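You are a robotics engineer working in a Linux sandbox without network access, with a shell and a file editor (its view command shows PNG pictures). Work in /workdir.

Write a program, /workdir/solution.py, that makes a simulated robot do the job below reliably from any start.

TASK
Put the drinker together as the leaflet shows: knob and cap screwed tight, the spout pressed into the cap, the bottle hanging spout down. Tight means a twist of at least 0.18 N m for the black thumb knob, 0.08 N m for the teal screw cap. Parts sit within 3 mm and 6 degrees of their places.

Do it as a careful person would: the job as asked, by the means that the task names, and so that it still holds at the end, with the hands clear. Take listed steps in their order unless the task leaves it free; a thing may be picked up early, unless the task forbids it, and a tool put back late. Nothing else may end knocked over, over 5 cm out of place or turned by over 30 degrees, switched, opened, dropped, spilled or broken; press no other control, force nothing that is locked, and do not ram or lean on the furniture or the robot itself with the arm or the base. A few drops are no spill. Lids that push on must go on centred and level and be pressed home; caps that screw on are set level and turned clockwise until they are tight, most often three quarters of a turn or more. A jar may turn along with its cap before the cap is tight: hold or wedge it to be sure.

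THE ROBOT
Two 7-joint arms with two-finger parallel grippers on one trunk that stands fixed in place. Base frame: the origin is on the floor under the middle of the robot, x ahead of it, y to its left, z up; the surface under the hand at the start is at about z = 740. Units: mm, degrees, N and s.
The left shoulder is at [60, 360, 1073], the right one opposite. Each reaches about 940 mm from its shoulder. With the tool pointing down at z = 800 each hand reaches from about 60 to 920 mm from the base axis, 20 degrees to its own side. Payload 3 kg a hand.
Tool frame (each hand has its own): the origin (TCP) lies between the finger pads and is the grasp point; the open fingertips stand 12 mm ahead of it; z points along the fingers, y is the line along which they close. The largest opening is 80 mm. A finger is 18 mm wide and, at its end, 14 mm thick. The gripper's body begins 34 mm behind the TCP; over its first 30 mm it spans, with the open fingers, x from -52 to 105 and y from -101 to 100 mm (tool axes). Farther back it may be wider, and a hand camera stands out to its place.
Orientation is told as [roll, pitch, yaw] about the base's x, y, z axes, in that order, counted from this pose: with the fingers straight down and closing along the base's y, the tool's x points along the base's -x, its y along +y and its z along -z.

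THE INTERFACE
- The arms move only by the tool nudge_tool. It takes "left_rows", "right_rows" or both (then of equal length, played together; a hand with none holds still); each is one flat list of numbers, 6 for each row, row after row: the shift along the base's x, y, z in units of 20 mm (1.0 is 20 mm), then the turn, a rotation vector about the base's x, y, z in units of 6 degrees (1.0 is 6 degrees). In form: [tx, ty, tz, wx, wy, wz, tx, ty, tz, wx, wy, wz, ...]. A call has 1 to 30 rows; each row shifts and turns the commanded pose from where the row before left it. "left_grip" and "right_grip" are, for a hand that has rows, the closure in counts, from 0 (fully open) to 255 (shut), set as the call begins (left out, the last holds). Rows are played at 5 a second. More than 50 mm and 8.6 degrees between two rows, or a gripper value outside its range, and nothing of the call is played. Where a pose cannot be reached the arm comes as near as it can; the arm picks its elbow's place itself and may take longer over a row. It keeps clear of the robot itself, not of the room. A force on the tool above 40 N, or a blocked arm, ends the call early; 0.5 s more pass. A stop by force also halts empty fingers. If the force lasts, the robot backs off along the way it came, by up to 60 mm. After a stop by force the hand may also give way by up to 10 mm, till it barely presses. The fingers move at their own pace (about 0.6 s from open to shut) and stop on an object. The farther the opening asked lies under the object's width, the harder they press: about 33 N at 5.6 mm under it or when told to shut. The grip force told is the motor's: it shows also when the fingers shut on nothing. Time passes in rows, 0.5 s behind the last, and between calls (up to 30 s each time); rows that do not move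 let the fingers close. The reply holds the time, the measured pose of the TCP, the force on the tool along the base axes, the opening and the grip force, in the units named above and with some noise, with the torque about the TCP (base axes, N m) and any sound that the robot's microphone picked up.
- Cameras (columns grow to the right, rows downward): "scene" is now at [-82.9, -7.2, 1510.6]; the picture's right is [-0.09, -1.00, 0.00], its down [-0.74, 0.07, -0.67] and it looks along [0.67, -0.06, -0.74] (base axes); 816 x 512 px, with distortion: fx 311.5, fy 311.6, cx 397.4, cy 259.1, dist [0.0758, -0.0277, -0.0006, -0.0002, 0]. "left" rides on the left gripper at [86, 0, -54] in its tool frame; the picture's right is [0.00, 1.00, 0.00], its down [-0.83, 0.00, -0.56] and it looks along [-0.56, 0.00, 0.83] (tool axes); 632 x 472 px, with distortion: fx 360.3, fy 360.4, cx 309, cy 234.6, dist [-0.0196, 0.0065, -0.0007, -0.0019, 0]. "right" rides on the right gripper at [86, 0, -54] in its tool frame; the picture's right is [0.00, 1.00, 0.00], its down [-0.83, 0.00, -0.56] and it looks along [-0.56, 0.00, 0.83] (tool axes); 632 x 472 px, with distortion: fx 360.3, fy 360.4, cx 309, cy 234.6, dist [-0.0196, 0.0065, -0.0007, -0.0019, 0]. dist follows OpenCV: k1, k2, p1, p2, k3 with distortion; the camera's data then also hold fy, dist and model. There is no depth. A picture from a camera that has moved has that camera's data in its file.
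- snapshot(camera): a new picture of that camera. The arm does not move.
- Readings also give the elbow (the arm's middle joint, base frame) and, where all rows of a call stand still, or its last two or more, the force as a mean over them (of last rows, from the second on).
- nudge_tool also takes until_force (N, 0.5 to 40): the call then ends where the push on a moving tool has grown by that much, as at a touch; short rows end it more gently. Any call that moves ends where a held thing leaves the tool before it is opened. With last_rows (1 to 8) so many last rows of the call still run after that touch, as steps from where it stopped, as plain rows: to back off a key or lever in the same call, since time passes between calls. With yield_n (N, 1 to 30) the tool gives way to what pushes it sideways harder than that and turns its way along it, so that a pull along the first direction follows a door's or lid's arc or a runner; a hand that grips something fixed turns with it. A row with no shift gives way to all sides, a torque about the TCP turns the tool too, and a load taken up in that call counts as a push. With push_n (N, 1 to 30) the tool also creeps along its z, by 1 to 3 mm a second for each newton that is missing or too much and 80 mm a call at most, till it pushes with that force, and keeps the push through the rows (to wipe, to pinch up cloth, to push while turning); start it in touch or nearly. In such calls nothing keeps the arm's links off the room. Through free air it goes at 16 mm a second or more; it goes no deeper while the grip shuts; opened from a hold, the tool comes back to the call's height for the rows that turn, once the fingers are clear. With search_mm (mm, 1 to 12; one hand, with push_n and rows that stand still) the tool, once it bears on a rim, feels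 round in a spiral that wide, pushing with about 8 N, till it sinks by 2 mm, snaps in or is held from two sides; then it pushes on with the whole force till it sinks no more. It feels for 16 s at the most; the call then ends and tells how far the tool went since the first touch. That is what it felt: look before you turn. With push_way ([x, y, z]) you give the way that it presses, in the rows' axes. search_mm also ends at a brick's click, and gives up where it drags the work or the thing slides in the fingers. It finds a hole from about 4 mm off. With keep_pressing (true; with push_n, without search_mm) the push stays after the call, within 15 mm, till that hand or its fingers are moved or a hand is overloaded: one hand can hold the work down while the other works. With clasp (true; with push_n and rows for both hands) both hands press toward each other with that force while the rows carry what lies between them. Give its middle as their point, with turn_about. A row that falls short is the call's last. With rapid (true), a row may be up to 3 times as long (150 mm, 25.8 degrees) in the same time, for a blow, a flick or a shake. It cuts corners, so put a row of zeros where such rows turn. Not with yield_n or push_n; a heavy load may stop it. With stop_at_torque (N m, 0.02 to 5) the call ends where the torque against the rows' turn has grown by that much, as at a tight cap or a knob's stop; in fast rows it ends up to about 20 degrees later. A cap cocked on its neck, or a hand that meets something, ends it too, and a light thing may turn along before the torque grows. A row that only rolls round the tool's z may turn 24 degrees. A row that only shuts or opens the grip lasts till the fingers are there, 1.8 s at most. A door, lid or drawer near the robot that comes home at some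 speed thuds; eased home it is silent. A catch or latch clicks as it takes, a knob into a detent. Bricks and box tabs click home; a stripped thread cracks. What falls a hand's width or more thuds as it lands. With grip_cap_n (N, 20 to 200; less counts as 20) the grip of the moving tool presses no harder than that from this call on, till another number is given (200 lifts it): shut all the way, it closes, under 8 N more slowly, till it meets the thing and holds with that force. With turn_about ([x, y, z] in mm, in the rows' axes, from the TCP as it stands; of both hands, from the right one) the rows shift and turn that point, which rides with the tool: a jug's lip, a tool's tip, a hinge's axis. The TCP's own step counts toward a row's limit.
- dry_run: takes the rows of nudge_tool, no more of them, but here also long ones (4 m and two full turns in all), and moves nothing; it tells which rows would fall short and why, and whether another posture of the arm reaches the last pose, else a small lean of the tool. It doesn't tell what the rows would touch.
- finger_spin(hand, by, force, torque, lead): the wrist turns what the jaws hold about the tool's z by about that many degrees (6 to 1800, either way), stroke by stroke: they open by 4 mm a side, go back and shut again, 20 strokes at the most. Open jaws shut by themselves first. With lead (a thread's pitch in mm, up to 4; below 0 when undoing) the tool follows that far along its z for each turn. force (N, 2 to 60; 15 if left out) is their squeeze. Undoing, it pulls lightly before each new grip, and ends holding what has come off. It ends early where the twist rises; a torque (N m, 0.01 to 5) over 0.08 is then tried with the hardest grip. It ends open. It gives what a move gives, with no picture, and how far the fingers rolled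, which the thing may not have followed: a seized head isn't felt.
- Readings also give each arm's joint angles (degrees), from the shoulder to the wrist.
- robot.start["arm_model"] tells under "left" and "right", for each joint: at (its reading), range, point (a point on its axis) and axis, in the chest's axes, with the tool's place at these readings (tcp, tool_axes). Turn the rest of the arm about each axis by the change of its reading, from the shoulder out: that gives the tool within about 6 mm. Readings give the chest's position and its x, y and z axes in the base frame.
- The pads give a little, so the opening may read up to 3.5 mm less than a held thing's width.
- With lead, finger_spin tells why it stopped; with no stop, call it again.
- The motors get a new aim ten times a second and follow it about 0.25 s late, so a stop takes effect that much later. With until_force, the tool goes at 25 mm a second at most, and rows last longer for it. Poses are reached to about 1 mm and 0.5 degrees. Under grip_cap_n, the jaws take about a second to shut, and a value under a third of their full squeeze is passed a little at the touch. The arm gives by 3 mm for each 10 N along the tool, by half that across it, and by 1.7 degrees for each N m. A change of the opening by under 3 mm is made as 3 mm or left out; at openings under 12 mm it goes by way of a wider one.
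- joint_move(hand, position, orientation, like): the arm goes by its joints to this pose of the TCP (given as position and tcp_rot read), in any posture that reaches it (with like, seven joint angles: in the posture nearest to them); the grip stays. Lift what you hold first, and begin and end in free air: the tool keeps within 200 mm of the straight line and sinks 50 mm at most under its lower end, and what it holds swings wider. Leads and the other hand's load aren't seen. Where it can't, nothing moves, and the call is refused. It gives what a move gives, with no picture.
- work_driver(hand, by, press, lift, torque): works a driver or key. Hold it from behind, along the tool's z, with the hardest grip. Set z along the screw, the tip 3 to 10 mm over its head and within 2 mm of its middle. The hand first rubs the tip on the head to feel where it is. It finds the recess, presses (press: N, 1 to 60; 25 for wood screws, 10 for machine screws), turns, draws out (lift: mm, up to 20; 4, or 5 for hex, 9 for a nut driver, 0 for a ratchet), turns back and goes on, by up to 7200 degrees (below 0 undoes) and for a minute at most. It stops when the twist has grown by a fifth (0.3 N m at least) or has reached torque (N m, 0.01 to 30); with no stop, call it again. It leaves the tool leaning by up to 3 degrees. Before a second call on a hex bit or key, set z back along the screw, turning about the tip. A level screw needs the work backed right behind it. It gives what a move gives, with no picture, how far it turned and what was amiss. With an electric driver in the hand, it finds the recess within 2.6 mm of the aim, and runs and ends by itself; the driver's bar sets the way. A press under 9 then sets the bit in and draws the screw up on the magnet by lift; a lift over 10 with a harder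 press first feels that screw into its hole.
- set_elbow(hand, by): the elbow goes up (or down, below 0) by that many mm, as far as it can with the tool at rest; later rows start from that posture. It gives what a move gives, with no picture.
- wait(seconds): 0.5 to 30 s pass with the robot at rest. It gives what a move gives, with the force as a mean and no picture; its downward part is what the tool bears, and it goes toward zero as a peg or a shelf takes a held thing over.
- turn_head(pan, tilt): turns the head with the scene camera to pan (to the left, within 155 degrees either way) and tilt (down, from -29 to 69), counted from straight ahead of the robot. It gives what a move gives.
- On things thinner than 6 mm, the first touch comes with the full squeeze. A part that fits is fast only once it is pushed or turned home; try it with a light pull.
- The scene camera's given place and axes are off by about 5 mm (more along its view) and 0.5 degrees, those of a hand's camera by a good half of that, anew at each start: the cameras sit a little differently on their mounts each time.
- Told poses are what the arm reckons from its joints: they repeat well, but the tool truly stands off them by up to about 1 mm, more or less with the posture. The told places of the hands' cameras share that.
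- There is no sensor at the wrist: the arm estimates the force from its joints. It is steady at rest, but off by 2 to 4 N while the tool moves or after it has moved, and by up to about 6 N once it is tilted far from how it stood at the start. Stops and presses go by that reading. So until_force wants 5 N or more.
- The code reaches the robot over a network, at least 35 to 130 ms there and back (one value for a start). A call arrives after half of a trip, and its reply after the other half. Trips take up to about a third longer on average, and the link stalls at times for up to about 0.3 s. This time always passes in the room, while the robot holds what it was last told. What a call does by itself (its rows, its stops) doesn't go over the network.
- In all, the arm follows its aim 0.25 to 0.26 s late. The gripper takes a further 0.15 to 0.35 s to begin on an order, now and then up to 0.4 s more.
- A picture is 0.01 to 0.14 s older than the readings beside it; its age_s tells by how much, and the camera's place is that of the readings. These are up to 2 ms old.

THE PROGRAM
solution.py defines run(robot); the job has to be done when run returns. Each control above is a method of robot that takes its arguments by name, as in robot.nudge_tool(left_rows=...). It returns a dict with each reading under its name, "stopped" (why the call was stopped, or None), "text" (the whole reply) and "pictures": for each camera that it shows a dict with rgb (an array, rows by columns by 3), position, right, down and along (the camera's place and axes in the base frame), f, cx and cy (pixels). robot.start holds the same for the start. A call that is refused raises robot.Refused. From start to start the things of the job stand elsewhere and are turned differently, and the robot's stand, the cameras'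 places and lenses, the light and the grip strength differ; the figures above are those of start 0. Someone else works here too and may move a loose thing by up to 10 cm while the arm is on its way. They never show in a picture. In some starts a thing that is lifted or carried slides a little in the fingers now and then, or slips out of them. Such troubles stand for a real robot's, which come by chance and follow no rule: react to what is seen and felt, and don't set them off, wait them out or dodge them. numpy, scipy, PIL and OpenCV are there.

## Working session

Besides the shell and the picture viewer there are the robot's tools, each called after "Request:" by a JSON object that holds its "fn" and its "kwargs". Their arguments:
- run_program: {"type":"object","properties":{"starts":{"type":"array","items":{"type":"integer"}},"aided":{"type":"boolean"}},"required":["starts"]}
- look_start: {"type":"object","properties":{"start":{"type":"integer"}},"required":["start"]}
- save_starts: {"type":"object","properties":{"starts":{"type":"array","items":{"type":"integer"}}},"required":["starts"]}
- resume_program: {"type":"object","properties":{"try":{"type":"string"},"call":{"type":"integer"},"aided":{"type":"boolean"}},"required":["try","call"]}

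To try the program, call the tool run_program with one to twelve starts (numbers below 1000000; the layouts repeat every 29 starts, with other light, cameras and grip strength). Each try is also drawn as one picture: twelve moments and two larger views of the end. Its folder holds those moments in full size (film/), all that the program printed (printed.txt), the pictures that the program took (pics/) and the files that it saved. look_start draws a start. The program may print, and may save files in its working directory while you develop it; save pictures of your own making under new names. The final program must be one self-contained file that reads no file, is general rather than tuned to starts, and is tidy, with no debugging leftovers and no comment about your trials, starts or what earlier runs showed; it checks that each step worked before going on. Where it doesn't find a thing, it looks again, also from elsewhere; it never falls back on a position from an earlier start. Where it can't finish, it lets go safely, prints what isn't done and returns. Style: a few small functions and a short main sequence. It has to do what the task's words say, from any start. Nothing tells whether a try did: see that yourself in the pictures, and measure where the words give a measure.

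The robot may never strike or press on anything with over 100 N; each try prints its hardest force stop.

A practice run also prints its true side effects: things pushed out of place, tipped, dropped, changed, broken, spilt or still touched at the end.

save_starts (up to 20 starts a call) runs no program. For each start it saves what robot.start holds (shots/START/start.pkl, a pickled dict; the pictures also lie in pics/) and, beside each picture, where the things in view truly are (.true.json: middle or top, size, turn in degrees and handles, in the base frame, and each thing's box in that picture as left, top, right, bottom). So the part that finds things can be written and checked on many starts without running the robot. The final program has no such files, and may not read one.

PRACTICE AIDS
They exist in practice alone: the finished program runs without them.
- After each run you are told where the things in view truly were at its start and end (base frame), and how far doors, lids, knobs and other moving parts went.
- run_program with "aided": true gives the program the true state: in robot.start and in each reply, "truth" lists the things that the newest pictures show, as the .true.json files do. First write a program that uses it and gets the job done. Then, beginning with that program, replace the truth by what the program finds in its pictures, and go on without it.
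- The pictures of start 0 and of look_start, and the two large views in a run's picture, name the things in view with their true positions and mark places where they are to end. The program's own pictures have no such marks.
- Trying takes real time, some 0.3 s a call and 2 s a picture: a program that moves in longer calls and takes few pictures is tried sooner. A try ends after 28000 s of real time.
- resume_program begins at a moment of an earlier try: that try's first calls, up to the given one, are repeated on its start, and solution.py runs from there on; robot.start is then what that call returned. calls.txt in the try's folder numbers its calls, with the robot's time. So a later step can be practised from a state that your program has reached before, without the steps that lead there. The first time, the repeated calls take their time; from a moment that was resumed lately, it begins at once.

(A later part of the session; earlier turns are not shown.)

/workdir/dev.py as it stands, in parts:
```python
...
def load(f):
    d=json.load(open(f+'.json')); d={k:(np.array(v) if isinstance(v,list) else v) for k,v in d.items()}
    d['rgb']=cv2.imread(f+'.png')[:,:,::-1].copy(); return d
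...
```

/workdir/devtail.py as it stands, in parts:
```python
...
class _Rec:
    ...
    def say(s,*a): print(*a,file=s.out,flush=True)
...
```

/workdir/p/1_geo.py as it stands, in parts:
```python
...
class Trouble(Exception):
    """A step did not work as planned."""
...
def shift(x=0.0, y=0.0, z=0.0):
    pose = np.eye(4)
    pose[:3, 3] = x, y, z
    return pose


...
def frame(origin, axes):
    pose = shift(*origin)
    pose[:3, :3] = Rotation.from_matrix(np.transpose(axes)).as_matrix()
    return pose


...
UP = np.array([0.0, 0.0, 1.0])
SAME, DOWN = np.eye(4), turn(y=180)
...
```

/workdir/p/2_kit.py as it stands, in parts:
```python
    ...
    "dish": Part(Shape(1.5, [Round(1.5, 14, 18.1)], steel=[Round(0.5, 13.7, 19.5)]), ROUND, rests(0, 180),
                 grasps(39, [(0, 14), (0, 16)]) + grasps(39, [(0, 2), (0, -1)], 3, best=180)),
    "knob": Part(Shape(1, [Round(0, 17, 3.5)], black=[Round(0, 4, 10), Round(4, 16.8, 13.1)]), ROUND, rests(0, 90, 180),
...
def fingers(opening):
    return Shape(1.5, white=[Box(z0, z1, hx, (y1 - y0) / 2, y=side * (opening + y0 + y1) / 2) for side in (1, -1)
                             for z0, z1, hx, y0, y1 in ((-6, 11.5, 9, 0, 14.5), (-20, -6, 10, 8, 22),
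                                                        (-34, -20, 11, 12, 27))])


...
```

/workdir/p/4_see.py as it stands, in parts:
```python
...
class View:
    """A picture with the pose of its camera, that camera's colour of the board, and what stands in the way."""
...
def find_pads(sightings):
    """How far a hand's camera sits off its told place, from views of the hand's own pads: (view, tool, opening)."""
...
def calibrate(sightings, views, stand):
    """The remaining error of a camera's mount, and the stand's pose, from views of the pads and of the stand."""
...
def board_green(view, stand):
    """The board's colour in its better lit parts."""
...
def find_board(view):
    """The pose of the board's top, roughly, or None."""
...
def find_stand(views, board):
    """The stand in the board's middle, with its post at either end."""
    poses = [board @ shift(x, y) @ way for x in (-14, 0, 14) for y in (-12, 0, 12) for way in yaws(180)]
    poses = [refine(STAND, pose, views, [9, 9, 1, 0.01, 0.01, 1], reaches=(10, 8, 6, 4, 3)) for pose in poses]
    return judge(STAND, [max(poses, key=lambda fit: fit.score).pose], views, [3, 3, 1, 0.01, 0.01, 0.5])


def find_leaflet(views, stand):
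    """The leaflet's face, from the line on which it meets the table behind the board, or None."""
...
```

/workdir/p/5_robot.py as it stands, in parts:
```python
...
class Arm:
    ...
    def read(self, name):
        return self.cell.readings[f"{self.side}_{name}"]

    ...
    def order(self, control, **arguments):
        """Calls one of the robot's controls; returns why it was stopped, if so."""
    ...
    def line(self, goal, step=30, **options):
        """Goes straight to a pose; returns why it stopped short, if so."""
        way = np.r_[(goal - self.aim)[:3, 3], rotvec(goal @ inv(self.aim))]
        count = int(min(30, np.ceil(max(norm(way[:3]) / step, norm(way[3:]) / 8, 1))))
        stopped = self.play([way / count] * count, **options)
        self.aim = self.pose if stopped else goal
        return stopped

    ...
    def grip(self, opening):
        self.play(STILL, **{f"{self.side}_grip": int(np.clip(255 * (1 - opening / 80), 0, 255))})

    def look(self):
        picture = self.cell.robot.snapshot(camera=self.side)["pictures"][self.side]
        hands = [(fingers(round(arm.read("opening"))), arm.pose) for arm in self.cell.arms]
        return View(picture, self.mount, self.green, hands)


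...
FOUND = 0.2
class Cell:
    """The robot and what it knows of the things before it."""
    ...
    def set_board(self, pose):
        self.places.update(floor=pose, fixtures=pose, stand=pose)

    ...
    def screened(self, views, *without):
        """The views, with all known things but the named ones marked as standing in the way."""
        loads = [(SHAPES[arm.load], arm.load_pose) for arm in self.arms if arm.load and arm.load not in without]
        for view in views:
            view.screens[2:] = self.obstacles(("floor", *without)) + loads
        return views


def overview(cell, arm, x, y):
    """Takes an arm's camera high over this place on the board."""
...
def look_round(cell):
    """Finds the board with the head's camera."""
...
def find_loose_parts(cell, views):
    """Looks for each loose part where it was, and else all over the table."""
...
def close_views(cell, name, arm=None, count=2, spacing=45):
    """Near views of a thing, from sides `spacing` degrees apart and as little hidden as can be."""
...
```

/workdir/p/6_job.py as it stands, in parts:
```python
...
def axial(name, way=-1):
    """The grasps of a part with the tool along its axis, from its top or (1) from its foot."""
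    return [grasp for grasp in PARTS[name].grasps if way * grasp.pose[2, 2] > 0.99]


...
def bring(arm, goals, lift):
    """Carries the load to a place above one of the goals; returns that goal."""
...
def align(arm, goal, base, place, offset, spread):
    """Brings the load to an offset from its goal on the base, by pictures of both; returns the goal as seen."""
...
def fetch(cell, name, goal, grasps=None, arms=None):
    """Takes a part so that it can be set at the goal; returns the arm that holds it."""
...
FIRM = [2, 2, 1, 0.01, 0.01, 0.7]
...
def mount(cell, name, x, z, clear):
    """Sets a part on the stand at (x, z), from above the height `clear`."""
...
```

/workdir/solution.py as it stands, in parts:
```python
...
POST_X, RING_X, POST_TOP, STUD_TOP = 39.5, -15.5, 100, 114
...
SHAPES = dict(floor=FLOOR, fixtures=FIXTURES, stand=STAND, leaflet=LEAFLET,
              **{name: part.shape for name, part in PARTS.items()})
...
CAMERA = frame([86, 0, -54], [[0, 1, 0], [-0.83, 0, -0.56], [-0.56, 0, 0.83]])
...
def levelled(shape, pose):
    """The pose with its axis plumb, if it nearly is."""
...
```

```bash
cd /workdir && cat p/5_robot.py
```

```text
# ---------------------------------------------------------------- the arms

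STILL = [[0.0] * 6]
CEILING = Shape(100, air=[Box(0, 110, 400, 600)])
Choice = namedtuple("Choice", "cost pose")
NO_CHOICE = Choice(np.inf, None)


def viewing(target, distance, yaw=0, pitch=0):
    """The tool pose whose camera looks at the target."""
    return shift(*target) @ turn(z=yaw) @ turn(y=pitch) @ DOWN @ shift(*-distance * CAMERA[:3, 2] - CAMERA[:3, 3])


def backed(pose, by):
    """A tool pose drawn back from its work: upward, or along the tool where that lies about level."""
    return shift(z=by) @ pose if pose[2, 2] < -0.3 else pose @ shift(z=-by)


class Arm:
    def __init__(self, cell, side):
        self.cell, self.side, self.sign = cell, side, 1 if side == "left" else -1
        start = cell.readings
        self.chain = Chain(start["arm_model"][side], frame(start["chest position"], start["chest axes"]))
        self.mount, self.green = SAME, None
        self.aim, self.load, self.grasp = self.pose, None, None

    def read(self, name):
        return self.cell.readings[f"{self.side}_{name}"]

    @property
    def other(self):
        return self.cell.arms[self.sign > 0]

    @property
    def pose(self):
        axes = Rotation.from_euler("xyz", self.read("tcp_rot"), degrees=True).as_matrix().T
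        return frame(self.read("position"), axes) @ DOWN

    @property
    def load_pose(self):
        return self.pose @ inv(self.grasp.pose)

    def bodies(self, opening=None):
        """Hand, fingers and load in the tool's frame; given an opening, the empty hand so far open."""
        load = [(SHAPES[self.load], inv(self.grasp.pose))] if self.load and opening is None else []
        return [(HAND, SAME), (fingers(round(opening or self.read("opening"))), SAME)] + load

    def obstacles(self, without=(), together=False):
        other = [(shape, self.other.pose @ pose) for shape, pose in self.other.bodies()] if together else []
        return self.cell.obstacles(without) + other

    def gaps(self, poses, joints, bodies, obstacles):
        """How far the bodies and the forearm keep from each obstacle: obstacles by poses."""
        tools, points, _ = self.chain.forward(joints)
        spine = np.concatenate([np.linspace(points[:, 3], points[:, 5], 6, axis=1), points[:, 6:]], 1)
        spine = spine + (poses - tools)[:, None, :3, 3]
        return np.array([np.min([shape.gap(poses @ local, other, place) for shape, local in bodies]
                                + [other.distance(carry(inv(place), spine)).min(1) - 70], 0)
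                         for other, place in obstacles])

    def choose(self, poses, opening, obstacles, costs=0.0, limit=np.inf):
        """The pose that is best reached and has most room, on its way in too."""
        crossing = -self.sign * poses[:, 1, 3]
        costs = costs + 0.02 * np.maximum(crossing, 0)
        usable = (costs < limit) & (crossing < 260)
        if not usable.any():
            return NO_CHOICE
        poses, best = poses[usable], Choice(limit, None)
        joints, room = self.chain.solve(poses)
        costs = (costs[usable] + 0.3 * np.maximum(25 - room, 0) + 0.01 * np.abs(joints[:, 6] - EASY_POSTURE[6])
                 + np.where(room < 3, np.inf, 0))
        soft = np.array([shape is not FLOOR for shape, _ in obstacles])
        for n in np.argsort(costs):
            if costs[n] >= best.cost - 0.3:
                break
            for backs in (0,), (0, 10, 24, 45, 75, 120):
                way = np.array([backed(poses[n], by) for by in backs])
                gaps = self.gaps(way, np.tile(joints[n], (len(way), 1)), self.bodies(opening), obstacles).min(1)
                cost = costs[n] + np.sum(np.maximum(8 - gaps[soft], 0) ** 2) / 4
                if gaps.min() < 0.9 or cost >= best.cost:
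                    break
            else:
                best = Choice(cost, poses[n])
        return best if best.pose is not None else NO_CHOICE

    def order(self, control, **arguments):
        """Calls one of the robot's controls; returns why it was stopped, if so."""
        try:
            self.cell.readings = getattr(self.cell.robot, control)(**arguments)
        except self.cell.robot.Refused as refusal:
            raise Trouble(f"{control} was refused: {refusal}") from refusal
        for arm in self.cell.arms:
            if arm.load and arm.read("opening") < 0.6 * arm.grasp.width:
                name, arm.load, arm.aim, self.aim = arm.load, None, arm.pose, self.pose
                raise Trouble(f"the {name} slipped out of the fingers")
        return self.cell.readings["stopped"]

    def play(self, rows, **options):
        """Plays rows of (shift in mm, turn in degrees); returns why they were stopped, if so."""
        flat = (np.array(rows) / [20, 20, 20, 6, 6, 6]).ravel().tolist()
        return self.order("nudge_tool", **{f"{self.side}_rows": flat}, **options)

    def line(self, goal, step=30, **options):
        """Goes straight to a pose; returns why it stopped short, if so."""
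        way = np.r_[(goal - self.aim)[:3, 3], rotvec(goal @ inv(self.aim))]
        count = int(min(30, np.ceil(max(norm(way[:3]) / step, norm(way[3:]) / 8, 1))))
        stopped = self.play([way / count] * count, **options)
        self.aim = self.pose if stopped else goal
        return stopped

    def jump(self, goal):
        """Goes to a pose by the joints, which is the more exact way."""
        near = norm((goal - self.aim)[:3, 3]) < 30 and norm(rotvec(goal @ inv(self.aim))) < 20
        joints = self.read("joint angles") if near else self.chain.solve(goal[None])[0][0].tolist()
        euler = Rotation.from_matrix((goal @ DOWN)[:3, :3]).as_euler("xyz", degrees=True)
        stopped = self.order("joint_move", hand=self.side, position=goal[:3, 3].tolist(), orientation=euler.tolist(),
                             like=joints)
        self.aim = self.pose if stopped else goal
        if stopped:
            raise Trouble(f"the {self.side} arm was stopped on its way: {stopped}")

    def travel(self, goal, together=False):
        """Rises, crosses over the things on the table and comes down to a pose. The other arm makes room first."""
        if not together:
            self.other.park()
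        obstacles = self.obstacles(together=together) + [(CEILING, self.cell.stand)]
        for height in self.cell.stand[2, 3] + np.arange(135, 450, 20):
            start, end = (shift(z=max(0, height - pose[2, 3])) @ pose for pose in (self.aim, goal))
            joints, room = self.chain.solve(np.array([start, end]))
            rises = start[2, 3] > self.aim[2, 3] + 1
            path = np.linspace(joints[0] if rises else self.read("joint angles"), joints[1], 14)
            if room[1] >= 0 and self.gaps(self.chain.forward(path)[0], path, self.bodies(), obstacles).min() > 8:
                break
        else:
            raise Trouble(f"the {self.side} arm has no clear way")
        if rises and self.line(start):
            raise Trouble(f"the {self.side} arm was stopped as it rose")
        self.jump(end)
        if end[2, 3] > goal[2, 3]:
            self.jump(goal)

    def park(self):
        x, y, z = self.cell.stand[:3, 3]
        rest = shift(min(x, 520), y / 2 + 400 * self.sign, z + 350) @ DOWN
        if norm((rest - self.aim)[:3, 3]) > 30:
            self.travel(rest, together=True)

    def grip(self, opening):
        self.play(STILL, **{f"{self.side}_grip": int(np.clip(255 * (1 - opening / 80), 0, 255))})

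    def look(self):
        picture = self.cell.robot.snapshot(camera=self.side)["pictures"][self.side]
        hands = [(fingers(round(arm.read("opening"))), arm.pose) for arm in self.cell.arms]
        return View(picture, self.mount, self.green, hands)


# ---------------------------------------------------------------- what is where

FOUND = 0.2


class Cell:
    """The robot and what it knows of the things before it."""

    def __init__(self, robot):
        self.robot, self.readings = robot, robot.start
        self.arms = [Arm(self, side) for side in ("left", "right")]
        self.places = {}
        self.loose = ["bracket", "sleeve", "bottle", "dish", "knob", "cap", "spout"]
        self.set_board(shift(450, 0, TABLE_HEIGHT + BOARD_THICKNESS))

    @property
    def stand(self):
        return self.places["stand"]

    def set_board(self, pose):
        self.places.update(floor=pose, fixtures=pose, stand=pose)

    def obstacles(self, without=()):
        return [(SHAPES[name], pose) for name, pose in self.places.items() if name not in without]

    def screened(self, views, *without):
        """The views, with all known things but the named ones marked as standing in the way."""
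        loads = [(SHAPES[arm.load], arm.load_pose) for arm in self.arms if arm.load and arm.load not in without]
        for view in views:
            view.screens[2:] = self.obstacles(("floor", *without)) + loads
        return views


def overview(cell, arm, x, y):
    """Takes an arm's camera high over this place on the board."""
    target = carry(cell.stand, np.array([[x + 80, y, 0]]))[0]
    poses = [viewing(target, distance, 0, pitch) for distance in (480, 430, 380) for pitch in (22, 14, 6)]
    choice = arm.choose(np.array(poses), 80, arm.obstacles(), 2.0 * np.arange(len(poses)))
    if choice.pose is None:
        raise Trouble(f"the {arm.side} arm cannot get over the board")
    arm.travel(choice.pose, together=abs((choice.pose - arm.other.aim)[1, 3]) > 340)


def look_round(cell):
    """Finds the board with the head's camera."""
    for arm in cell.arms:
        arm.park()
    for head in (None, (0, 45), (25, 45), (-25, 45), (0, 30), (0, 60)):
        if head:
            cell.arms[0].order("turn_head", pan=head[0], tilt=head[1])
        board = find_board(View(cell.robot.snapshot(camera="scene")["pictures"]["scene"]))
        if board is not None:
            return board
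    raise Trouble("the board was not found")


def get_bearings(cell, attempt):
    """Measures how the hand cameras sit and see colours, and where the stand and the leaflet are."""
    cell.set_board(look_round(cell))
    views = []
    for arm in cell.arms:
        overview(cell, arm, -30 * attempt, 180 * arm.sign)
        arm.mount, sightings = SAME, []
        for opening in (25, 70):
            arm.grip(opening)
            sightings.append((arm.look(), arm.pose, arm.read("opening")))
        share, arm.mount = calibrate(sightings)
        if share < 0.55:
            raise Trouble(f"the {arm.side} camera does not see its fingers")
        view = sightings[-1][0]
        view.pose = view.pose @ arm.mount
        view.green = arm.green = board_green(view, cell.stand)
        views.append(view)
    score, stand = find_stand(views, cell.stand)
    if score < FOUND:
        raise Trouble("the stand was not found")
    cell.set_board(stand)
    leaflet = find_leaflet(views, stand)
    if leaflet is not None:
        cell.places["leaflet"] = leaflet
    find_loose_parts(cell, views)
    cell.set_board(judge(STAND, [stand], close_views(cell, "stand"), [3, 3, 3, 0.01, 0.01, 1]).pose)


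def find_loose_parts(cell, views):
    """Looks for each loose part where it was, and else all over the table."""
    for name in cell.loose:
        if name not in [arm.load for arm in cell.arms]:
            before, fit = cell.places.pop(name, None), Fit(0, None)
            if before is not None:
                fit = Fit(judge(SHAPES[name], [before], cell.screened(views), AT_REST).score, before)
            if fit.score < 1.5 * FOUND:
                fit = find(PARTS[name], cell.screened(views), cell.stand)
            if fit.score > 0.7 * FOUND:
                cell.places[name] = fit.pose


def survey(cell, attempt):
    """Looks over the whole table from two places, other ones at each attempt."""
    free, views = [arm for arm in cell.arms if not arm.load], []
    x, y = [(0, 180), (-70, 60), (50, 300), (50, 60), (-70, 300)][attempt % 5]
    for arm, y in zip(free * 2, (y, y if len(free) > 1 else y - 220)):
        overview(cell, arm, x, y * arm.sign)
        views.append(arm.look())
    find_loose_parts(cell, views)


def close_views(cell, name, arm=None, count=2, spacing=45):
    """Near views of a thing, from sides `spacing` degrees apart and as little hidden as can be."""
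    shape, pose = SHAPES[name], cell.places[name]
    middle, points = shape.middle(pose), carry(pose, shape.hull[::3])
    angles = [(yaw, pitch) for yaw in range(0, 360, 30) for pitch in (-10, 5, 20)]
    poses = np.array([viewing(middle, 235, yaw, pitch) for yaw, pitch in angles])
    eyes = (poses @ CAMERA)[:, :3, 3]
    hidden = [np.any([other.hides(carry(inv(place), points), carry(inv(place), eye[None])[0])
                      for other, place in cell.obstacles(["floor", name])], 0).mean() for eye in eyes]
    costs, views = 60 * np.array(hidden) + 0.1 * np.abs(np.array(angles)[:, 1] - 5), []
    arm = arm or max((arm for arm in cell.arms if not arm.load), key=lambda arm: arm.sign * middle[1])
    for _ in range(count):
        choice = arm.choose(poses, arm.read("opening"), arm.obstacles(), costs)
        if choice.pose is None:
            raise Trouble(f"the {name} is out of reach")
        arm.travel(choice.pose)
        views.append(arm.look())
        apart = angle(*((eye - middle) / norm(eye - middle)[..., None] for eye in (eyes, views[-1].eye)))
        costs = costs + 0.6 * np.maximum(spacing - apart, 0)
    return cell.screened(views, name)


def measure(cell, name, views):
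    """Fits a part to near views of the place where it was seen, in whichever way it lies there."""
    part, before = PARTS[name], cell.places[name]
    poses = [pose for view in views for pose in guesses(
        view, part.shape, part.rests, view.pixels(part.shape.middle(before)[None])[0], cell.stand, 5)]
    return judge_resting(part, [before] + poses, views, cell.stand)


def locate(cell, name):
    """Measures where a loose part lies. If it is not where it was, the table is searched for it."""
    for attempt in range(6):
        survey(cell, attempt)
        if name in cell.places:
            score, cell.places[name] = measure(cell, name, close_views(cell, name))
            if score > FOUND:
                return
            del cell.places[name]
    raise Trouble(f"the {name} was not found")
```

```bash
cd /workdir && cat p/6_job.py; cat b.sh; cat devtail.py; cat exp_run.py
```

```text
# ---------------------------------------------------------------- taking and setting down

PLAY, HOVER = 10, 30
IN_HAND = [2.5, 0.3, 2.5, 0.5, 5, 0.7]
Plan = namedtuple("Plan", "cost arm grasp pose")


def axial(name, way=-1):
    """The grasps of a part with the tool along its axis, from its top or (1) from its foot."""
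    return [grasp for grasp in PARTS[name].grasps if way * grasp.pose[2, 2] > 0.99]


def holds(name, poses, grasp):
    """The tool poses that hold a part so at these poses, without those that come from the side or from below."""
    tools = (np.reshape(poses, (-1, 1, 4, 4)) @ PARTS[name].twins @ grasp.pose).reshape(-1, 4, 4)
    return tools[tools[:, 2, 2] < -0.3]


def plan(cell, name, goals, grasps=None, arms=None):
    """The best arm and grasp to take a part and, if there are goals, to set it at one of them."""
    best = Plan(np.inf, None, None, None)
    for grasp in sorted(grasps or PARTS[name].grasps, key=lambda grasp: grasp.cost):
        takes, opening = holds(name, cell.places[name], grasp), grasp.width + PLAY
        puts = None if goals is None else holds(name, goals, grasp)
        if (not len(takes) or goals is not None and not len(puts)
                or fingers(grasp.width + 3).gap(grasp.pose[None], SHAPES[name], SAME)[0] < 0.5):
            continue
        for arm in arms or [arm for arm in cell.arms if not arm.load]:
            cost, pose = arm.choose(takes, opening, arm.obstacles(), grasp.cost, best.cost)
            if pose is not None and goals is not None:
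                cost = arm.choose(puts, opening, arm.obstacles([name]), cost, best.cost).cost
            if cost < best.cost:
                best = Plan(cost, arm, grasp, pose)
    return best


def inspect(arm, view):
    """Measures how the load sits in the fingers."""
    pad, inside = arm.pose @ shift(z=3), shift(z=-3) @ inv(arm.grasp.pose)
    slides = [SAME, shift(z=4), shift(z=-4), shift(z=9), shift(x=5), shift(x=-5), turn(y=12), turn(y=-12)]
    score, pose = judge(SHAPES[arm.load], [pad @ slide @ inside for slide in slides],
                        arm.cell.screened([view], arm.load), IN_HAND, arm.pose)
    if score < 0.5 * FOUND:
        raise Trouble(f"the {arm.load} is not held as it should be")
    arm.grasp = arm.grasp._replace(pose=inv(pose) @ arm.pose)


def close_in(arm, name, grasp, tool, spread):
    """From a pose drawn back from the tool pose: looks again, goes in and grips."""
    score, pose = judge(SHAPES[name], [tool @ inv(grasp.pose)], arm.cell.screened([arm.look()], name), spread)
    if score < 0.75 * FOUND:
        raise Trouble(f"the {name} is no longer where it was")
    tool = pose @ grasp.pose
    arm.jump(backed(tool, 22))
    if arm.line(tool, step=4, until_force=8):
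        raise Trouble(f"the fingers met something on their way to the {name}")
    arm.grip(0)
    if not grasp.width - 4 < arm.read("opening") < grasp.width + 2:
        raise Trouble(f"the fingers did not close on the {name} as they should")
    arm.load, arm.grasp = name, grasp._replace(pose=inv(pose) @ tool)


def take(cell, name, way):
    """Picks a part up as planned; returns the arm that holds it."""
    _, arm, grasp, tool = way
    arm.grip(grasp.width + PLAY)
    arm.travel(backed(tool, HOVER))
    close_in(arm, name, grasp, tool, [2, 2, 0.7, 0.5, 0.5, 3])
    del cell.places[name]
    arm.line(backed(arm.aim, HOVER), step=10)
    inspect(arm, arm.look())
    return arm


def bring(arm, goals, lift):
    """Carries the load to a place above one of the goals; returns that goal."""
    tool = arm.choose(holds(arm.load, goals, arm.grasp), arm.grasp.width + PLAY, arm.obstacles()).pose
    if tool is None:
        raise Trouble(f"there is no room to set the {arm.load} down")
    arm.travel(backed(tool, lift))
    return tool @ inv(arm.grasp.pose)


def align(arm, goal, base, place, offset, spread):
    """Brings the load to an offset from its goal on the base, by pictures of both; returns the goal as seen."""
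    seat = inv(place) @ goal
    for _ in range(3):
        view = arm.look()
        inspect(arm, view)
        score, place = judge(SHAPES[base], [place], arm.cell.screened([view], base), spread)
        if score < 0.5 * FOUND:
            raise Trouble(f"the {base} is no longer where it was")
        miss = inv(arm.load_pose) @ shift(*offset) @ place @ seat
        arm.jump(shift(*offset) @ place @ seat @ arm.grasp.pose)
        if norm(miss[:3, 3]) < 2 and norm(rotvec(miss)) < 3:
            break
    return place @ seat


def advance(arm, goal, way=-UP, slack=2.0):
    """Moves the load along a way until it touches at its goal; on a rim, it feels for the hole."""
    def left():
        return (goal - arm.load_pose)[:3, 3] @ way

    for _ in range(3):
        arm.line(shift(*(left() + 2) * way) @ arm.aim, step=2.5, until_force=6)
        if left() < slack:
            return
        arm.play(STILL, push_n=10, push_way=way.tolist(), search_mm=4)
        arm.aim = arm.pose
    raise Trouble(f"the {arm.load} does not go into its place")


def let_go(arm):
    arm.cell.places[arm.load], arm.load = arm.load_pose, None
    arm.grip(arm.grasp.width + PLAY)
    arm.line(backed(arm.aim, HOVER), step=10)


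def free_places(cell, name):
    """Poses in which a part can rest in its usual way, at a roomy place that both arms reach."""
    spots = carry(cell.stand, np.stack(np.meshgrid(range(-110, 91, 20), range(-260, 261, 20), 10), -1).reshape(-1, 3))
    room = np.min([shape.distance(carry(inv(pose), spots)) for shape, pose in cell.obstacles(["floor", name])], 0)
    x, y, _ = spots[np.argmax(np.minimum(room, 75) - 0.12 * norm(spots[:, :2] - [520, 0]))]
    shape, lie = SHAPES[name], PARTS[name].rests[0]
    return np.array([settle(shape, shift(x, y) @ yaw @ shift(*-shape.middle(lie)) @ lie, cell.stand)
                     for yaw in (yaws(45) if lie[2, 2] < 0.99 else [SAME])])


def set_down(arm):
    goal = bring(arm, free_places(arm.cell, arm.load), HOVER)
    inspect(arm, arm.look())
    arm.jump(shift(z=12) @ goal @ arm.grasp.pose)
    arm.line(shift(z=-3) @ goal @ arm.grasp.pose, step=2, until_force=5)
    let_go(arm)


def hold_out(arm):
    """Holds the load out level toward the other arm, above a free part of the board."""
    x, y, z = arm.cell.stand[:3, 3]
    spot = shift(min(x - 30, 580), y - np.copysign(150, y) + 60 * arm.sign, z + 265)
    poses = spot @ turn(x=90 * arm.sign) @ ROUND
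    tool = arm.choose(poses, 80, arm.obstacles(), 8 * np.abs(poses[:, 2, 1])).pose
    if tool is None:
        raise Trouble(f"the {arm.load} cannot be held out")
    arm.travel(tool)
    inspect(arm, arm.look())


def meet(giver, grasps):
    """The other hand takes hold of the giver's load too."""
    hold_out(giver)
    name, taker, best = giver.load, giver.other, Plan(np.inf, None, None, None)
    for grasp in sorted(grasps, key=lambda grasp: grasp.cost):
        tools = giver.load_pose @ PARTS[name].twins @ grasp.pose
        costs = grasp.cost + 10 * np.abs(tools[:, :3, 1] @ giver.pose[:3, 1]) + np.where(tools[:, 2, 2] < -0.3, np.inf, 0)
        cost, tool = taker.choose(tools, grasp.width + PLAY, taker.obstacles(together=True), costs, best.cost)
        if cost < best.cost:
            best = Plan(cost, taker, grasp, tool)
    if best.pose is None:
        raise Trouble(f"the other hand cannot take the {name}")
    taker.grip(best.grasp.width + 2 * PLAY)
    taker.travel(backed(best.pose, 130), together=True)
    taker.jump(backed(best.pose, 50))
    close_in(taker, name, best.grasp, best.pose, [2, 2, 2, 1, 1, 1])
    return taker


def withdraw(arm):
    """Opens a hand whose load the other one holds, and draws it back."""
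    arm.load = None
    arm.grip(arm.grasp.width + 2 * PLAY)
    arm.line(backed(arm.aim, 110))


def rearrange(cell, name):
    """Moves a part to a roomy place and sets it the usual way up, through the other hand if it lies upside down."""
    way = plan(cell, name, free_places(cell, name))
    if way.arm:
        return set_down(take(cell, name, way))
    way = plan(cell, name, None)
    if not way.arm:
        raise Trouble(f"there is no way to take the {name}")
    taker = meet(take(cell, name, way), [grasp for grasp in PARTS[name].grasps if grasp.pose[2, 2] < -0.8])
    withdraw(way.arm)
    return set_down(taker)


def fetch(cell, name, goal, grasps=None, arms=None):
    """Takes a part so that it can be set at the goal; returns the arm that holds it."""
    for _ in range(3):
        locate(cell, name)
        way = plan(cell, name, goal, grasps, arms)
        if way.arm:
            return take(cell, name, way)
        rearrange(cell, name)
    raise Trouble(f"the {name} cannot be taken the right way")


# ---------------------------------------------------------------- the job

FIRM = [2, 2, 1, 0.01, 0.01, 0.7]


def check_seat(arm, name, goal):
    """Looks whether a part that was let go sits at its goal."""
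    cell = arm.cell
    score, pose = judge(SHAPES[name], [goal, cell.places[name]], cell.screened([arm.look()], name), [1, 1, 2, 2, 2, 2])
    if score < 0.5 * FOUND or norm(SHAPES[name].middle(pose) - SHAPES[name].middle(goal)) > 3:
        raise Trouble(f"the {name} does not sit in its place")
    cell.places[name] = levelled(SHAPES[name], pose)
    cell.loose.remove(name)


def mount(cell, name, x, z, clear):
    """Sets a part on the stand at (x, z), from above the height `clear`."""
    arm = fetch(cell, name, cell.stand @ shift(x, 0, z))
    goal = bring(arm, cell.stand @ shift(x, 0, z), clear - z + 12)
    goal = align(arm, goal, "stand", cell.stand, (clear - z + 8) * UP, FIRM)
    advance(arm, goal)
    let_go(arm)
    check_seat(arm, name, goal)
#!/bin/bash
# b.sh [run call]: dev build
cd /workdir
R=None; [ -n "$1" ] && R="('/workdir/runs/$1',$2)"
(cat p/[1-6]*.py exp_run.py; echo "_RESUME=$R"; cat devtail.py) > solution.py; python3 -m py_compile solution.py


# ================= development only
import pickle as _pickle, time as _time, traceback as _tb
np.set_printoptions(precision=1, suppress=True, linewidth=200)
_NAMES={'drinker stand':'stand','teal screw cap':'cap','steel spout':'spout','drinker bottle':'bottle','ring bracket':'bracket','square wooden sleeve':'sleeve','steel drip dish':'dish','black thumb knob':'knob','drinker leaflet':'leaflet'}
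def _dec(r):
    r=dict(r)
    if r.get('pictures'): r['pictures']={c:dict(p,rgb=cv2.imdecode(p['rgb'],1)) for c,p in r['pictures'].items()}
    return r
class _Rec:
    def __init__(s, robot):
        s.r, s.Refused, s.log, s.truth, s.n = robot, robot.Refused, [], {}, 0
        s.old=_pickle.load(open(_RESUME[0]+'/log.pkl','rb'))[:_RESUME[1]+1] if _RESUME and type(robot).__name__!='Replay' else None
        s.start = _dec(s.old[0][2]) if s.old else dict(robot.start); s.note('start', {}, s.start); s.out=open('trace.txt','w')
    def note(s, name, k, reply):
        for t in reply.get('truth') or []: s.truth[_NAMES.get(t['name'], t['name'])] = t
        r = dict(reply)
        if r.get('pictures'): r['pictures'] = {c: dict(p, rgb=cv2.imencode('.png', p['rgb'])[1]) for c, p in r['pictures'].items()}
        s.log.append((name, k, r))
    def say(s,*a): print(*a,file=s.out,flush=True)
    def __getattr__(s, name):
        def call(**k):
            try:
                if s.old and len(s.log)<len(s.old):
                    n,_,reply=s.old[len(s.log)]; assert n==name,(len(s.log),n,name)
                    if isinstance(reply,str): raise s.Refused(reply)
                    reply=_dec(reply)
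                else: reply = getattr(s.r, name)(**k)
            except s.Refused as e:
                s.log.append((name,k,str(e))); s.say('   REFUSED',name,k,e); raise
            s.note(name, k, reply); s.n+=1
            h = k.get('hand') or ('left' if 'left_rows' in k else 'right' if 'right_rows' in k else None)
            if h:
                o={a:b for a,b in k.items() if not a.endswith('rows') and a not in('hand','position','orientation','like')}
                extra=[x for x in reply['text'].split('\n') if not x.startswith(('left_','right_','chest','head','time_s','left joints','right joints'))]
                s.say(f"   #{len(s.log)-1} {reply['time_s']:.0f}s {name[:5]} {h[0]}", np.array(reply[h+'_position']), np.array(reply[h+'_tcp_rot']), 'F', np.array(reply[h+'_ft_force']), 'M', reply[h+'_moment'], 'op', reply[h+'_opening'], o or '', ' | '.join(extra)[:260])
            else: s.say(f'   #{len(s.log)-1}',name,k)
            return reply
        return call
def _true(name):
    t=_R.truth.get({'capped bottle':'bottle','filled bottle':'bottle'}.get(name,name)); return t
def _cmp(name,pose):
    t=_true(name)
    if t is None or pose is None: return 'no truth' if t is None else 'None'
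    mid=carry(pose,np.array([[0,0,57.]]))[0] if name=='stand' else carry(pose,np.array([[0,0,50.]]))[0] if 'bottle' in name else PARTS[name].shape.middle(pose)
    return f"err {mid-t['centre']} tilt {angle(pose[:3,2],UP):.0f}/{t['tilt']} at {np.array(t['centre'])}"
_judge=judge
def judge(shape,poses,views,spread,*a,**k):
    t=_time.time(); f=_judge(shape,poses,views,spread,*a,**k); name=[n for n,p in SHAPES.items() if p is shape][0]
    _R.say(f' judge {name} n{len(poses)} v{len(views)} score {f.score:.2f}',_cmp(name,f.pose),f'{_time.time()-t:.1f}s')
    if _SHOW is not None and f.pose is not None: _SHOW.append((len(_R.log)-1,name,f,shape,[(v,list(v.screens)) for v in views]))
    return f
_plan=plan
def plan(cell,name,*a,**k):
    t=_time.time(); w=_plan(cell,name,*a,**k)
    _R.say(f' plan {name}', w.arm and f'{w.arm.side} cost {w.cost:.1f} w{w.grasp.width} at {w.grasp.pose[:3,3]} dir {w.grasp.pose[:3,2]}',f'{_time.time()-t:.1f}s'); return w
_inspect=inspect
def inspect(arm,view):
    g=arm.grasp.pose; _inspect(arm,view); d=inv(arm.grasp.pose)@g
    _R.say(f' in hand {arm.load}: origin {inv(arm.grasp.pose)[:3,3]} change {(inv(arm.grasp.pose)-inv(g))[:3,3]} turn {rotvec(d)}')
class Trouble(Exception):
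    def __init__(s,m): super().__init__(m); _R.say('!! TROUBLE',m)
_SHOW=None
_run=run
def run(robot):
    global _R
    _R=_Rec(robot); t=_time.time(); c=_time.process_time()
    try: _run(_R)
    except Exception: _R.say(_tb.format_exc()); print(_tb.format_exc()[-600:])
    print(f'real {_time.time()-t:.0f}s cpu {_time.process_time()-c:.0f}s')
    if type(robot).__name__!='Replay': _pickle.dump(_R.log,open('log.pkl','wb'))
def run(robot):
    cell=Cell(robot); marks=[]
    get_bearings(cell,0)
    for arm in cell.arms:
        n=len(robot.log); close_views(cell,'stand',arm,3,55); marks.append(('stand',n,len(robot.log)))
    for name in sorted(cell.loose,key=lambda n:robot.truth[n]['centre'][1]):
        t=robot.truth[name]
        if name not in cell.places or norm(SHAPES[name].middle(cell.places[name])-t['centre'])>15: print('lost',name); cell.places[name]=shift(*t['centre']-SHAPES[name].mid)
        n=len(robot.log); close_views(cell,name); marks.append((name,n,len(robot.log)))
    _pickle.dump(marks,open('marks.pkl','wb'))
```

```bash
cd /workdir && cat t22.py t26.py r26.sh show.py replay.py lib.py data.py; ls runs | tail -40
```

```text
from data import *
out={}
for run in sorted(glob.glob('runs/014_*')):
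    if not os.path.exists(run+'/marks.pkl'): continue
    S,T=shots(run); marks=pickle.load(open(run+'/marks.pkl','rb')); st0=shift(*T['stand']['centre'][:2],757); line=run[-2:]; out[run]={}
    for h,(_,a,b) in zip(('left','right'),marks):
        mine=[(i,s) for i,s in S.items() if s[0]==h]; sh,M=find_pads([(V(s),s[2],s[3]) for i,s in mine[:2]])
        mk=lambda s:V(s,M,None,[(FIXTURES,st0)])
        sg=[(mk(s),s[2],s[3]) for i,s in mine[:2]]; views=[sg[1][0]]+[mk(s) for i,s in mine if a<=i<b]
        sc=0; C,st=calibrate(sg,views,st0@shift(1.5,-1.5,1)); out[run][h]=(M@C,st,board_green(views[0],st))
        line+=f' | {sh:.2f} {(st-st0)[:3,3].round(1)} yaw {rotvec(st)[2]:.1f} t{(M@C)[:3,3].round(1)} r{rotvec(C).round(1)}'
    print(line)
pickle.dump(out,open('v/cal.pkl','wb'))
"""finder benchmark"""
from data import *
cal=pickle.load(open('v/cal.pkl','rb')); ims=[]; lab=[]; stats=[]
if len(sys.argv)>2: exec(sys.argv[2])
class C: pass
for run,c in list(cal.items())[int(sys.argv[1])::2]:
    S,T=shots(run); marks=pickle.load(open(run+'/marks.pkl','rb')); mk=lambda s:V(s,c[s[0]][0],c[s[0]][2])
    cell=Cell.__new__(Cell); cell.arms=[]; cell.places={}; cell.set_board(c['right'][1]); cell.loose=list(PARTS)[:7]
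    views=[mk([s for s in S.values() if s[0]==h][1]) for h in('left','right')]
    for v in views: v.screens.append(v.screens[0])
    lf=find_leaflet(views,cell.stand)
    if lf is not None: cell.places['leaflet']=lf
    t0=time.time(); find_loose_parts(cell,views); line=run[-2:]+f' {time.time()-t0:.0f}s'+(' NOLEAF' if lf is None else '')
    for name,a,b in sorted(marks[2:]):
        t=T[name]; sh=SHAPES[name]; P=cell.places.get(name); vs=[mk(s) for i,s in S.items() if a<=i<b]
        for v in vs: v.screens.append(v.screens[0])
        def ev(P):
            if P is None: return 99,99
            ti=angle(P[:3,2],UP); d=abs(ti-t['tilt'])
            return norm(carry(P,np.array([[0,0,sh.mid[2]]]) if name!='bracket' else sh.mid[None])[0]-t['centre']),min(d,abs(180-ti-t['tilt'])) if name=='sleeve' else d
        e,d=ev(P); s0=0 if P is None else judge(sh,[P],cell.screened(views,name),AT_REST).score; line+=f' |{name[:3]} {s0:.2f}'+(f' FAR{e:.0f}/{d:.0f}' if e>5 or d>15 else '')
        if e>15: cell.places[name]=shift(*t['centre']-sh.mid)
        sc,P=measure(cell,name,cell.screened(vs,name)); e2,d2=ev(P); line+=f' {sc:.2f}'+(f' NEAR{e2:.1f}/{d2:.0f}' if e2>1.7 or d2>4 else ''); cell.places[name]=P; stats.append((e,d,e2,d2))
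        if e2>1.7 or d2>4: ims+=[draw(v,[(sh,P)],170) for v in vs]; lab+=[f'{run[-2:]} {name}']*2
    print(line,flush=True)
st=np.array(stats); print('far bad',((st[:,0]>5)|(st[:,1]>15)).sum(),'near bad',((st[:,2]>1.7)|(st[:,3]>4)).sum(),'median',np.median(st,0))
if ims: montage(ims,f'v/b{sys.argv[1]}.png',8,labels=lab)
python3 t26.py 0 "$@" > /tmp/a0 & python3 t26.py 1 "$@" > /tmp/a1; wait; cat /tmp/a0 /tmp/a1
"""show.py RUN first last [names]: overlays of the fits between two call numbers"""
from lib import *
from replay import replay
g=replay(sys.argv[1],None,int(sys.argv[3])); ims=[];lab=[]
for n,name,f,shape,views in g['_SHOW']:
    if n>=int(sys.argv[2]) and (len(sys.argv)<5 or name in sys.argv[4].split(',')):
        for v,scr in views:
            v.screens=scr; ims.append(draw(v,[(shape,f.pose)],int(os.environ.get('SZ',220)))); lab.append(f'{n} {name[:7]} {f.score:.2f}')
montage(ims,'v/a.png',1400//int(os.environ.get('SZ',220)),labels=lab)
"""replay.py RUN [solution]: runs a program on the recorded replies of a run (dev only)"""
import sys,os,pickle,cv2,numpy as np
class Done(BaseException): pass
class Replay:
    replay=True
    class Refused(Exception): pass
    def __init__(s,run):
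        s.log=pickle.load(open(run+'/log.pkl','rb')); s.i=0; s.start=s.dec(s.log[0][2])
    def dec(s,r):
        r=dict(r)
        if r.get('pictures'): r['pictures']={c:dict(p,rgb=cv2.imdecode(p['rgb'],1)) for c,p in r['pictures'].items()}
        return r
    def __getattr__(s,name):
        def call(**k):
            s.i+=1
            if s.i>=len(s.log) or s.i>getattr(Replay,'stop',1e9): raise Done
            n,k0,r=s.log[s.i]
            if n!=name: print('DIVERGED at',s.i,n,name); raise Done
            if isinstance(r,str): raise s.Refused(r)
            return s.dec(r)
        return call
def replay(run,sol=None,stop=1e9):
    run=os.path.abspath(run); g={'__name__':'sol'}; sol=os.path.abspath(sol) if sol else run+'/solution.py'
    exec(compile(open(sol).read(),sol,'exec'),g); g['_SHOW']=[]; Replay.stop=stop
    cwd=os.getcwd(); os.makedirs('/tmp/rp%d'%os.getpid(),exist_ok=True); os.chdir('/tmp/rp%d'%os.getpid())
    try: g['run'](Replay(run))
    except Done: pass
    os.chdir(cwd); return g
import os,glob,time,sys,pickle
for _f in sorted(glob.glob('/workdir/p/[0-9]*.py')): exec(compile(open(_f).read(),_f,'exec'))
from mont import montage
np.set_printoptions(precision=2,suppress=True,linewidth=200)
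NAMES={'drinker stand':'stand','teal screw cap':'cap','steel spout':'spout','drinker bottle':'bottle','ring bracket':'bracket','square wooden sleeve':'sleeve','steel drip dish':'dish','black thumb knob':'knob'}
def draw(view,things,s=3,pad=15,gamma=.75,full=False):
    px=np.vstack([view.pixels(sh.hull,P) for sh,P in things])
    lo=np.clip(px.min(0)-pad,0,view.limit).astype(int); hi=np.clip(px.max(0)+pad,0,view.limit).astype(int)
    if full: lo=np.zeros(2,int); hi=view.limit
    if (hi-lo).min()<4: return np.zeros((20,20,3),np.uint8)
    if s>20: s=s/(hi-lo).max()
    im=(255*(view.rgb[lo[1]:hi[1],lo[0]:hi[0],::-1]/255)**gamma).astype(np.uint8)
    im=cv2.resize(im,None,fx=s,fy=s,interpolation=cv2.INTER_CUBIC)
    for sh,P in things:
        p,t=view.edges(sh,P)
        for u in (view.pixels(p,P)-lo+.5)*s-.5: cv2.circle(im,tuple(np.round(u*16).astype(int)),10,(255,0,255),-1,cv2.LINE_AA,4)
    return cv2.rotate(im,cv2.ROTATE_180)
from lib import *
def dec(p): return dict(p,rgb=cv2.imdecode(p['rgb'],1))
def tool(r,h): return frame(r[h+'_position'],Rotation.from_euler('xyz',r[h+'_tcp_rot'],degrees=True).as_matrix().T)@DOWN
def shots(run):
    """-> {call: (hand,picture,tool,opening)}, truth"""
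    log=pickle.load(open(run+'/log.pkl','rb')); out={}; T={}; last=log[0][2]
    for i,(n,k,r) in enumerate(log):
        if isinstance(r,str): continue
        for t in r.get('truth') or []: T.setdefault(NAMES.get(t['name'],t['name']),t)
        if n=='snapshot':
            h=k['camera']; out[i]=(h,dec(r['pictures'][h]))+((tool(last,h),last[h+'_opening']) if h!='scene' else (None,None))
        else: last=r
    for h in('left','right'):
        I=[i for i in out if out[i][0]==h]
        if not I: continue
        told=np.array([frame(out[i][1]['position'],[out[i][1][k] for k in('right','down','along')]) for i in I]); nom=np.array([out[i][2] for i in I])@CAMERA
        et=np.median((told-nom)[:,:3,3],0); eR=np.median(rotvec(told@inv(nom)),0)
        for i,c in zip(I,told):
            c2=inv(turn(*eR))@c; c2[:3,3]=c[:3,3]-et; out[i]=(h,out[i][1],c2@inv(CAMERA),out[i][3])
    return out,T
def V(s,M=SAME,green=None,screens=()): return View(s[1],s[2]@CAMERA@M,green,[(fingers(round(s[3])),s[2])]+list(screens))
002_start1
004_start0
005_start0
006_start28
007_start28
008_start10
008_start13
008_start19
008_start21
008_start25
008_start6
009_start30
009_start32
009_start36
009_start37
009_start41
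009_start46
009_start49
009_start53
010_start0
011_start0
011_start13
012_start0
012_start13
013_start0
014_start58
014_start59
014_start60
014_start62
014_start64
014_start68
014_start71
014_start77
014_start78
014_start79
014_start82
014_start83
```

View /workdir/start0/pics/000_scene.png

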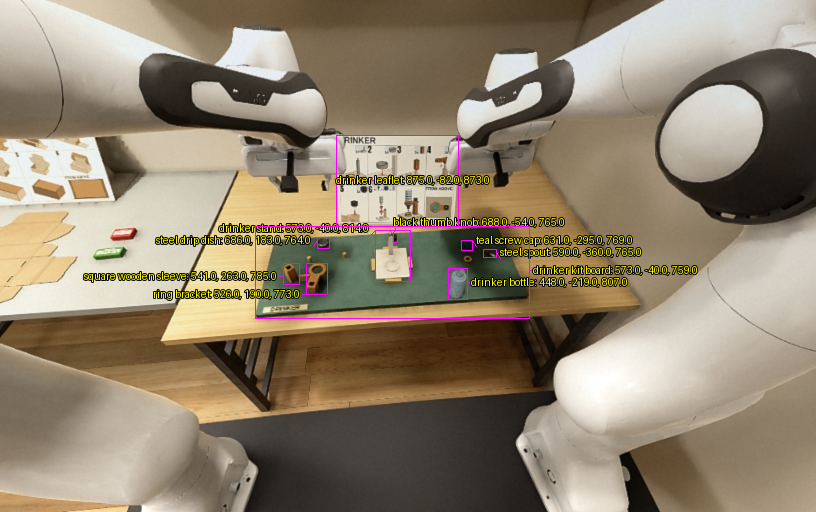

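```bash
cd /workdir && python3 - <<'EOF'
import re
s=open('p/5_robot.py').read()
s=s.replace('''    def look(self):
        picture = self.cell.robot.snapshot(camera=self.side)["pictures"][self.side]
        hands = [(fingers(round(arm.read("opening"))), arm.pose) for arm in self.cell.arms]
        return View(picture, self.mount, self.green, hands)
''','''    def look(self):
        self.order("wait", seconds=0.5)
        picture = self.cell.robot.snapshot(camera=self.side)["pictures"][self.side]
        hands = [(fingers(round(arm.read("opening"))), arm.pose) for arm in self.cell.arms]
        return View(picture, self.pose @ CAMERA @ self.mount, self.green, hands)
''')
s=s.replace('''        board = find_board(View(cell.robot.snapshot(camera="scene")["pictures"]["scene"]))
''','''        picture = cell.robot.snapshot(camera="scene")["pictures"]["scene"]
        axes = [picture[name] for name in ("right", "down", "along")]
        board = find_board(View(picture, frame(picture["position"], axes)))
''')
a=s.index('def get_bearings'); b=s.index('def find_loose_parts')
s=s[:a]+'''def sight_pads(arm):
    """Measures from the finger pads where a hand's camera sits, and from the board how it sees colours."""
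    arm.mount, sightings = SAME, []
    for opening in (25, 70):
        arm.grip(opening)
        sightings.append((arm.look(), arm.pose, arm.read("opening")))
    share, arm.mount = find_pads(sightings)
    if share < 0.55:
        raise Trouble(f"the {arm.side} camera does not see its fingers")
    for view, _, _ in sightings:
        view.pose = view.pose @ arm.mount
        view.green = arm.green = board_green(view, arm.cell.stand)
    return sightings


def get_bearings(cell):
    """Finds the stand, the leaflet and the parts, and calibrates the hands' cameras on the stand."""
    cell.set_board(look_round(cell))
    sightings = []
    for arm in cell.arms:
        overview(cell, arm, -30 * cell.attempt, 180 * arm.sign)
        sightings.append(sight_pads(arm))
    views = [pair[-1][0] for pair in sightings]
    score, stand = find_stand(views, cell.stand)
    if score < FOUND:
        raise Trouble("the stand was not found")
    cell.set_board(stand)
    leaflet = find_leaflet(views, stand)
    if leaflet is not None:
        cell.places["leaflet"] = leaflet
    find_loose_parts(cell, views)
    for arm, pair, view in zip(cell.arms, sightings, views):
        near = close_views(cell, "stand", arm, 3, 55)
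        error, stand = calibrate(pair, cell.screened([view], "stand") + near, cell.stand)
        arm.mount = arm.mount @ error
        cell.set_board(stand)


'''+s[b:]
s=s.replace('''        self.places = {}
''','''        self.places, self.attempt = {}, 0
''')
open('p/5_robot.py','w').write(s)
s=open('p/6_job.py').read()
s=s.replace('IN_HAND = [2.5, 0.3, 2.5, 0.5, 5, 0.7]','IN_HAND = [2.5, 0.05, 2.5, 0.5, 5, 0.7]')
s=s.replace('cell.places[name] = levelled(SHAPES[name], pose)','cell.places[name] = pose')
open('p/6_job.py','w').write(s)
EOF
cat > exp_run.py <<'EOF'
def run(robot):
    cell=Cell(robot)
    get_bearings(cell)
    mount(cell,'dish',RING_X,14,25)
    mount(cell,'sleeve',POST_X,14,STUD_TOP)
    mount(cell,'bracket',POST_X,70,STUD_TOP)
    goal=cell.stand@shift(POST_X,0,102)
    arm=fetch(cell,'knob',goal,axial('knob'))
    goal=bring(arm,goal,24)
    goal=align(arm,goal,'stand',cell.stand,20*UP,FIRM)
    arm.line(goal@arm.grasp.pose,step=1.5,until_force=6)
    robot.say('touch',(arm.load_pose-goal)[:3,3])
    arm.look()
EOF
grep -n "views\b.*views" p/5_robot.py | head -3; ./b.sh; python3 - <<'EOF'
import pickle
log=pickle.load(open('/workdir/runs/013_start0/log.pkl','rb'))
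for n,k,r in log[:14]:
    print(n, r.keys() if not isinstance(r,str) and n=='nudge_tool' else '', list(r.get('pictures') or []) if not isinstance(r,str) else r)
EOF
```

```text
start  ['scene', 'right', 'left']
joint_move  []
joint_move  []
snapshot  ['scene']
joint_move  []
nudge_tool dict_keys(['stopped', 'text', 'time_s', 'left_position', 'left_tcp_rot', 'left_ft_force', 'left_mean force', 'left_moment', 'left_opening', 'left_gripper_force', 'left_joint angles', 'left_elbow', 'right_position', 'right_tcp_rot', 'right_ft_force', 'right_mean force', 'right_moment', 'right_opening', 'right_gripper_force', 'right_joint angles', 'right_elbow', "left joints allow a turn about the tool's z of", 'chest position', 'chest axes', 'head pan, tilt', 'truth', 'pictures']) []
snapshot  ['left']
nudge_tool dict_keys(['stopped', 'text', 'time_s', 'left_position', 'left_tcp_rot', 'left_ft_force', 'left_mean force', 'left_moment', 'left_opening', 'left_gripper_force', 'left_joint angles', 'left_elbow', 'right_position', 'right_tcp_rot', 'right_ft_force', 'right_mean force', 'right_moment', 'right_opening', 'right_gripper_force', 'right_joint angles', 'right_elbow', "left joints allow a turn about the tool's z of", 'chest position', 'chest axes', 'head pan, tilt', 'truth', 'pictures']) []
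snapshot  ['left']
joint_move  []
nudge_tool dict_keys(['stopped', 'text', 'time_s', 'left_position', 'left_tcp_rot', 'left_ft_force', 'left_mean force', 'left_moment', 'left_opening', 'left_gripper_force', 'left_joint angles', 'left_elbow', 'right_position', 'right_tcp_rot', 'right_ft_force', 'right_mean force', 'right_moment', 'right_opening', 'right_gripper_force', 'right_joint angles', 'right_elbow', "right joints allow a turn about the tool's z of", 'chest position', 'chest axes', 'head pan, tilt', 'truth', 'pictures']) []
snapshot  ['right']
nudge_tool dict_keys(['stopped', 'text', 'time_s', 'left_position', 'left_tcp_rot', 'left_ft_force', 'left_mean force', 'left_moment', 'left_opening', 'left_gripper_force', 'left_joint angles', 'left_elbow', 'right_position', 'right_tcp_rot', 'right_ft_force', 'right_mean force', 'right_moment', 'right_opening', 'right_gripper_force', 'right_joint angles', 'right_elbow', "right joints allow a turn about the tool's z of", 'chest position', 'chest axes', 'head pan, tilt', 'truth', 'pictures']) []
snapshot  ['right']
```

```bash
cd /workdir && sed -i 's/grasps(39, \[(0, 14), (0, 16)\]) + grasps(39, \[(0, 2), (0, -1)\], 3, best=180))/grasps(39, [(0, 13)]) + grasps(39, [(0, 2)], 3, best=180))/' p/2_kit.py && grep -n '"dish"' -A1 p/2_kit.py && ./b.sh
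```

```text
65:    "dish": Part(Shape(1.5, [Round(1.5, 14, 18.1)], steel=[Round(0.5, 13.7, 19.5)]), ROUND, rests(0, 180),
66-                 grasps(39, [(0, 13)]) + grasps(39, [(0, 2)], 3, best=180)),
```

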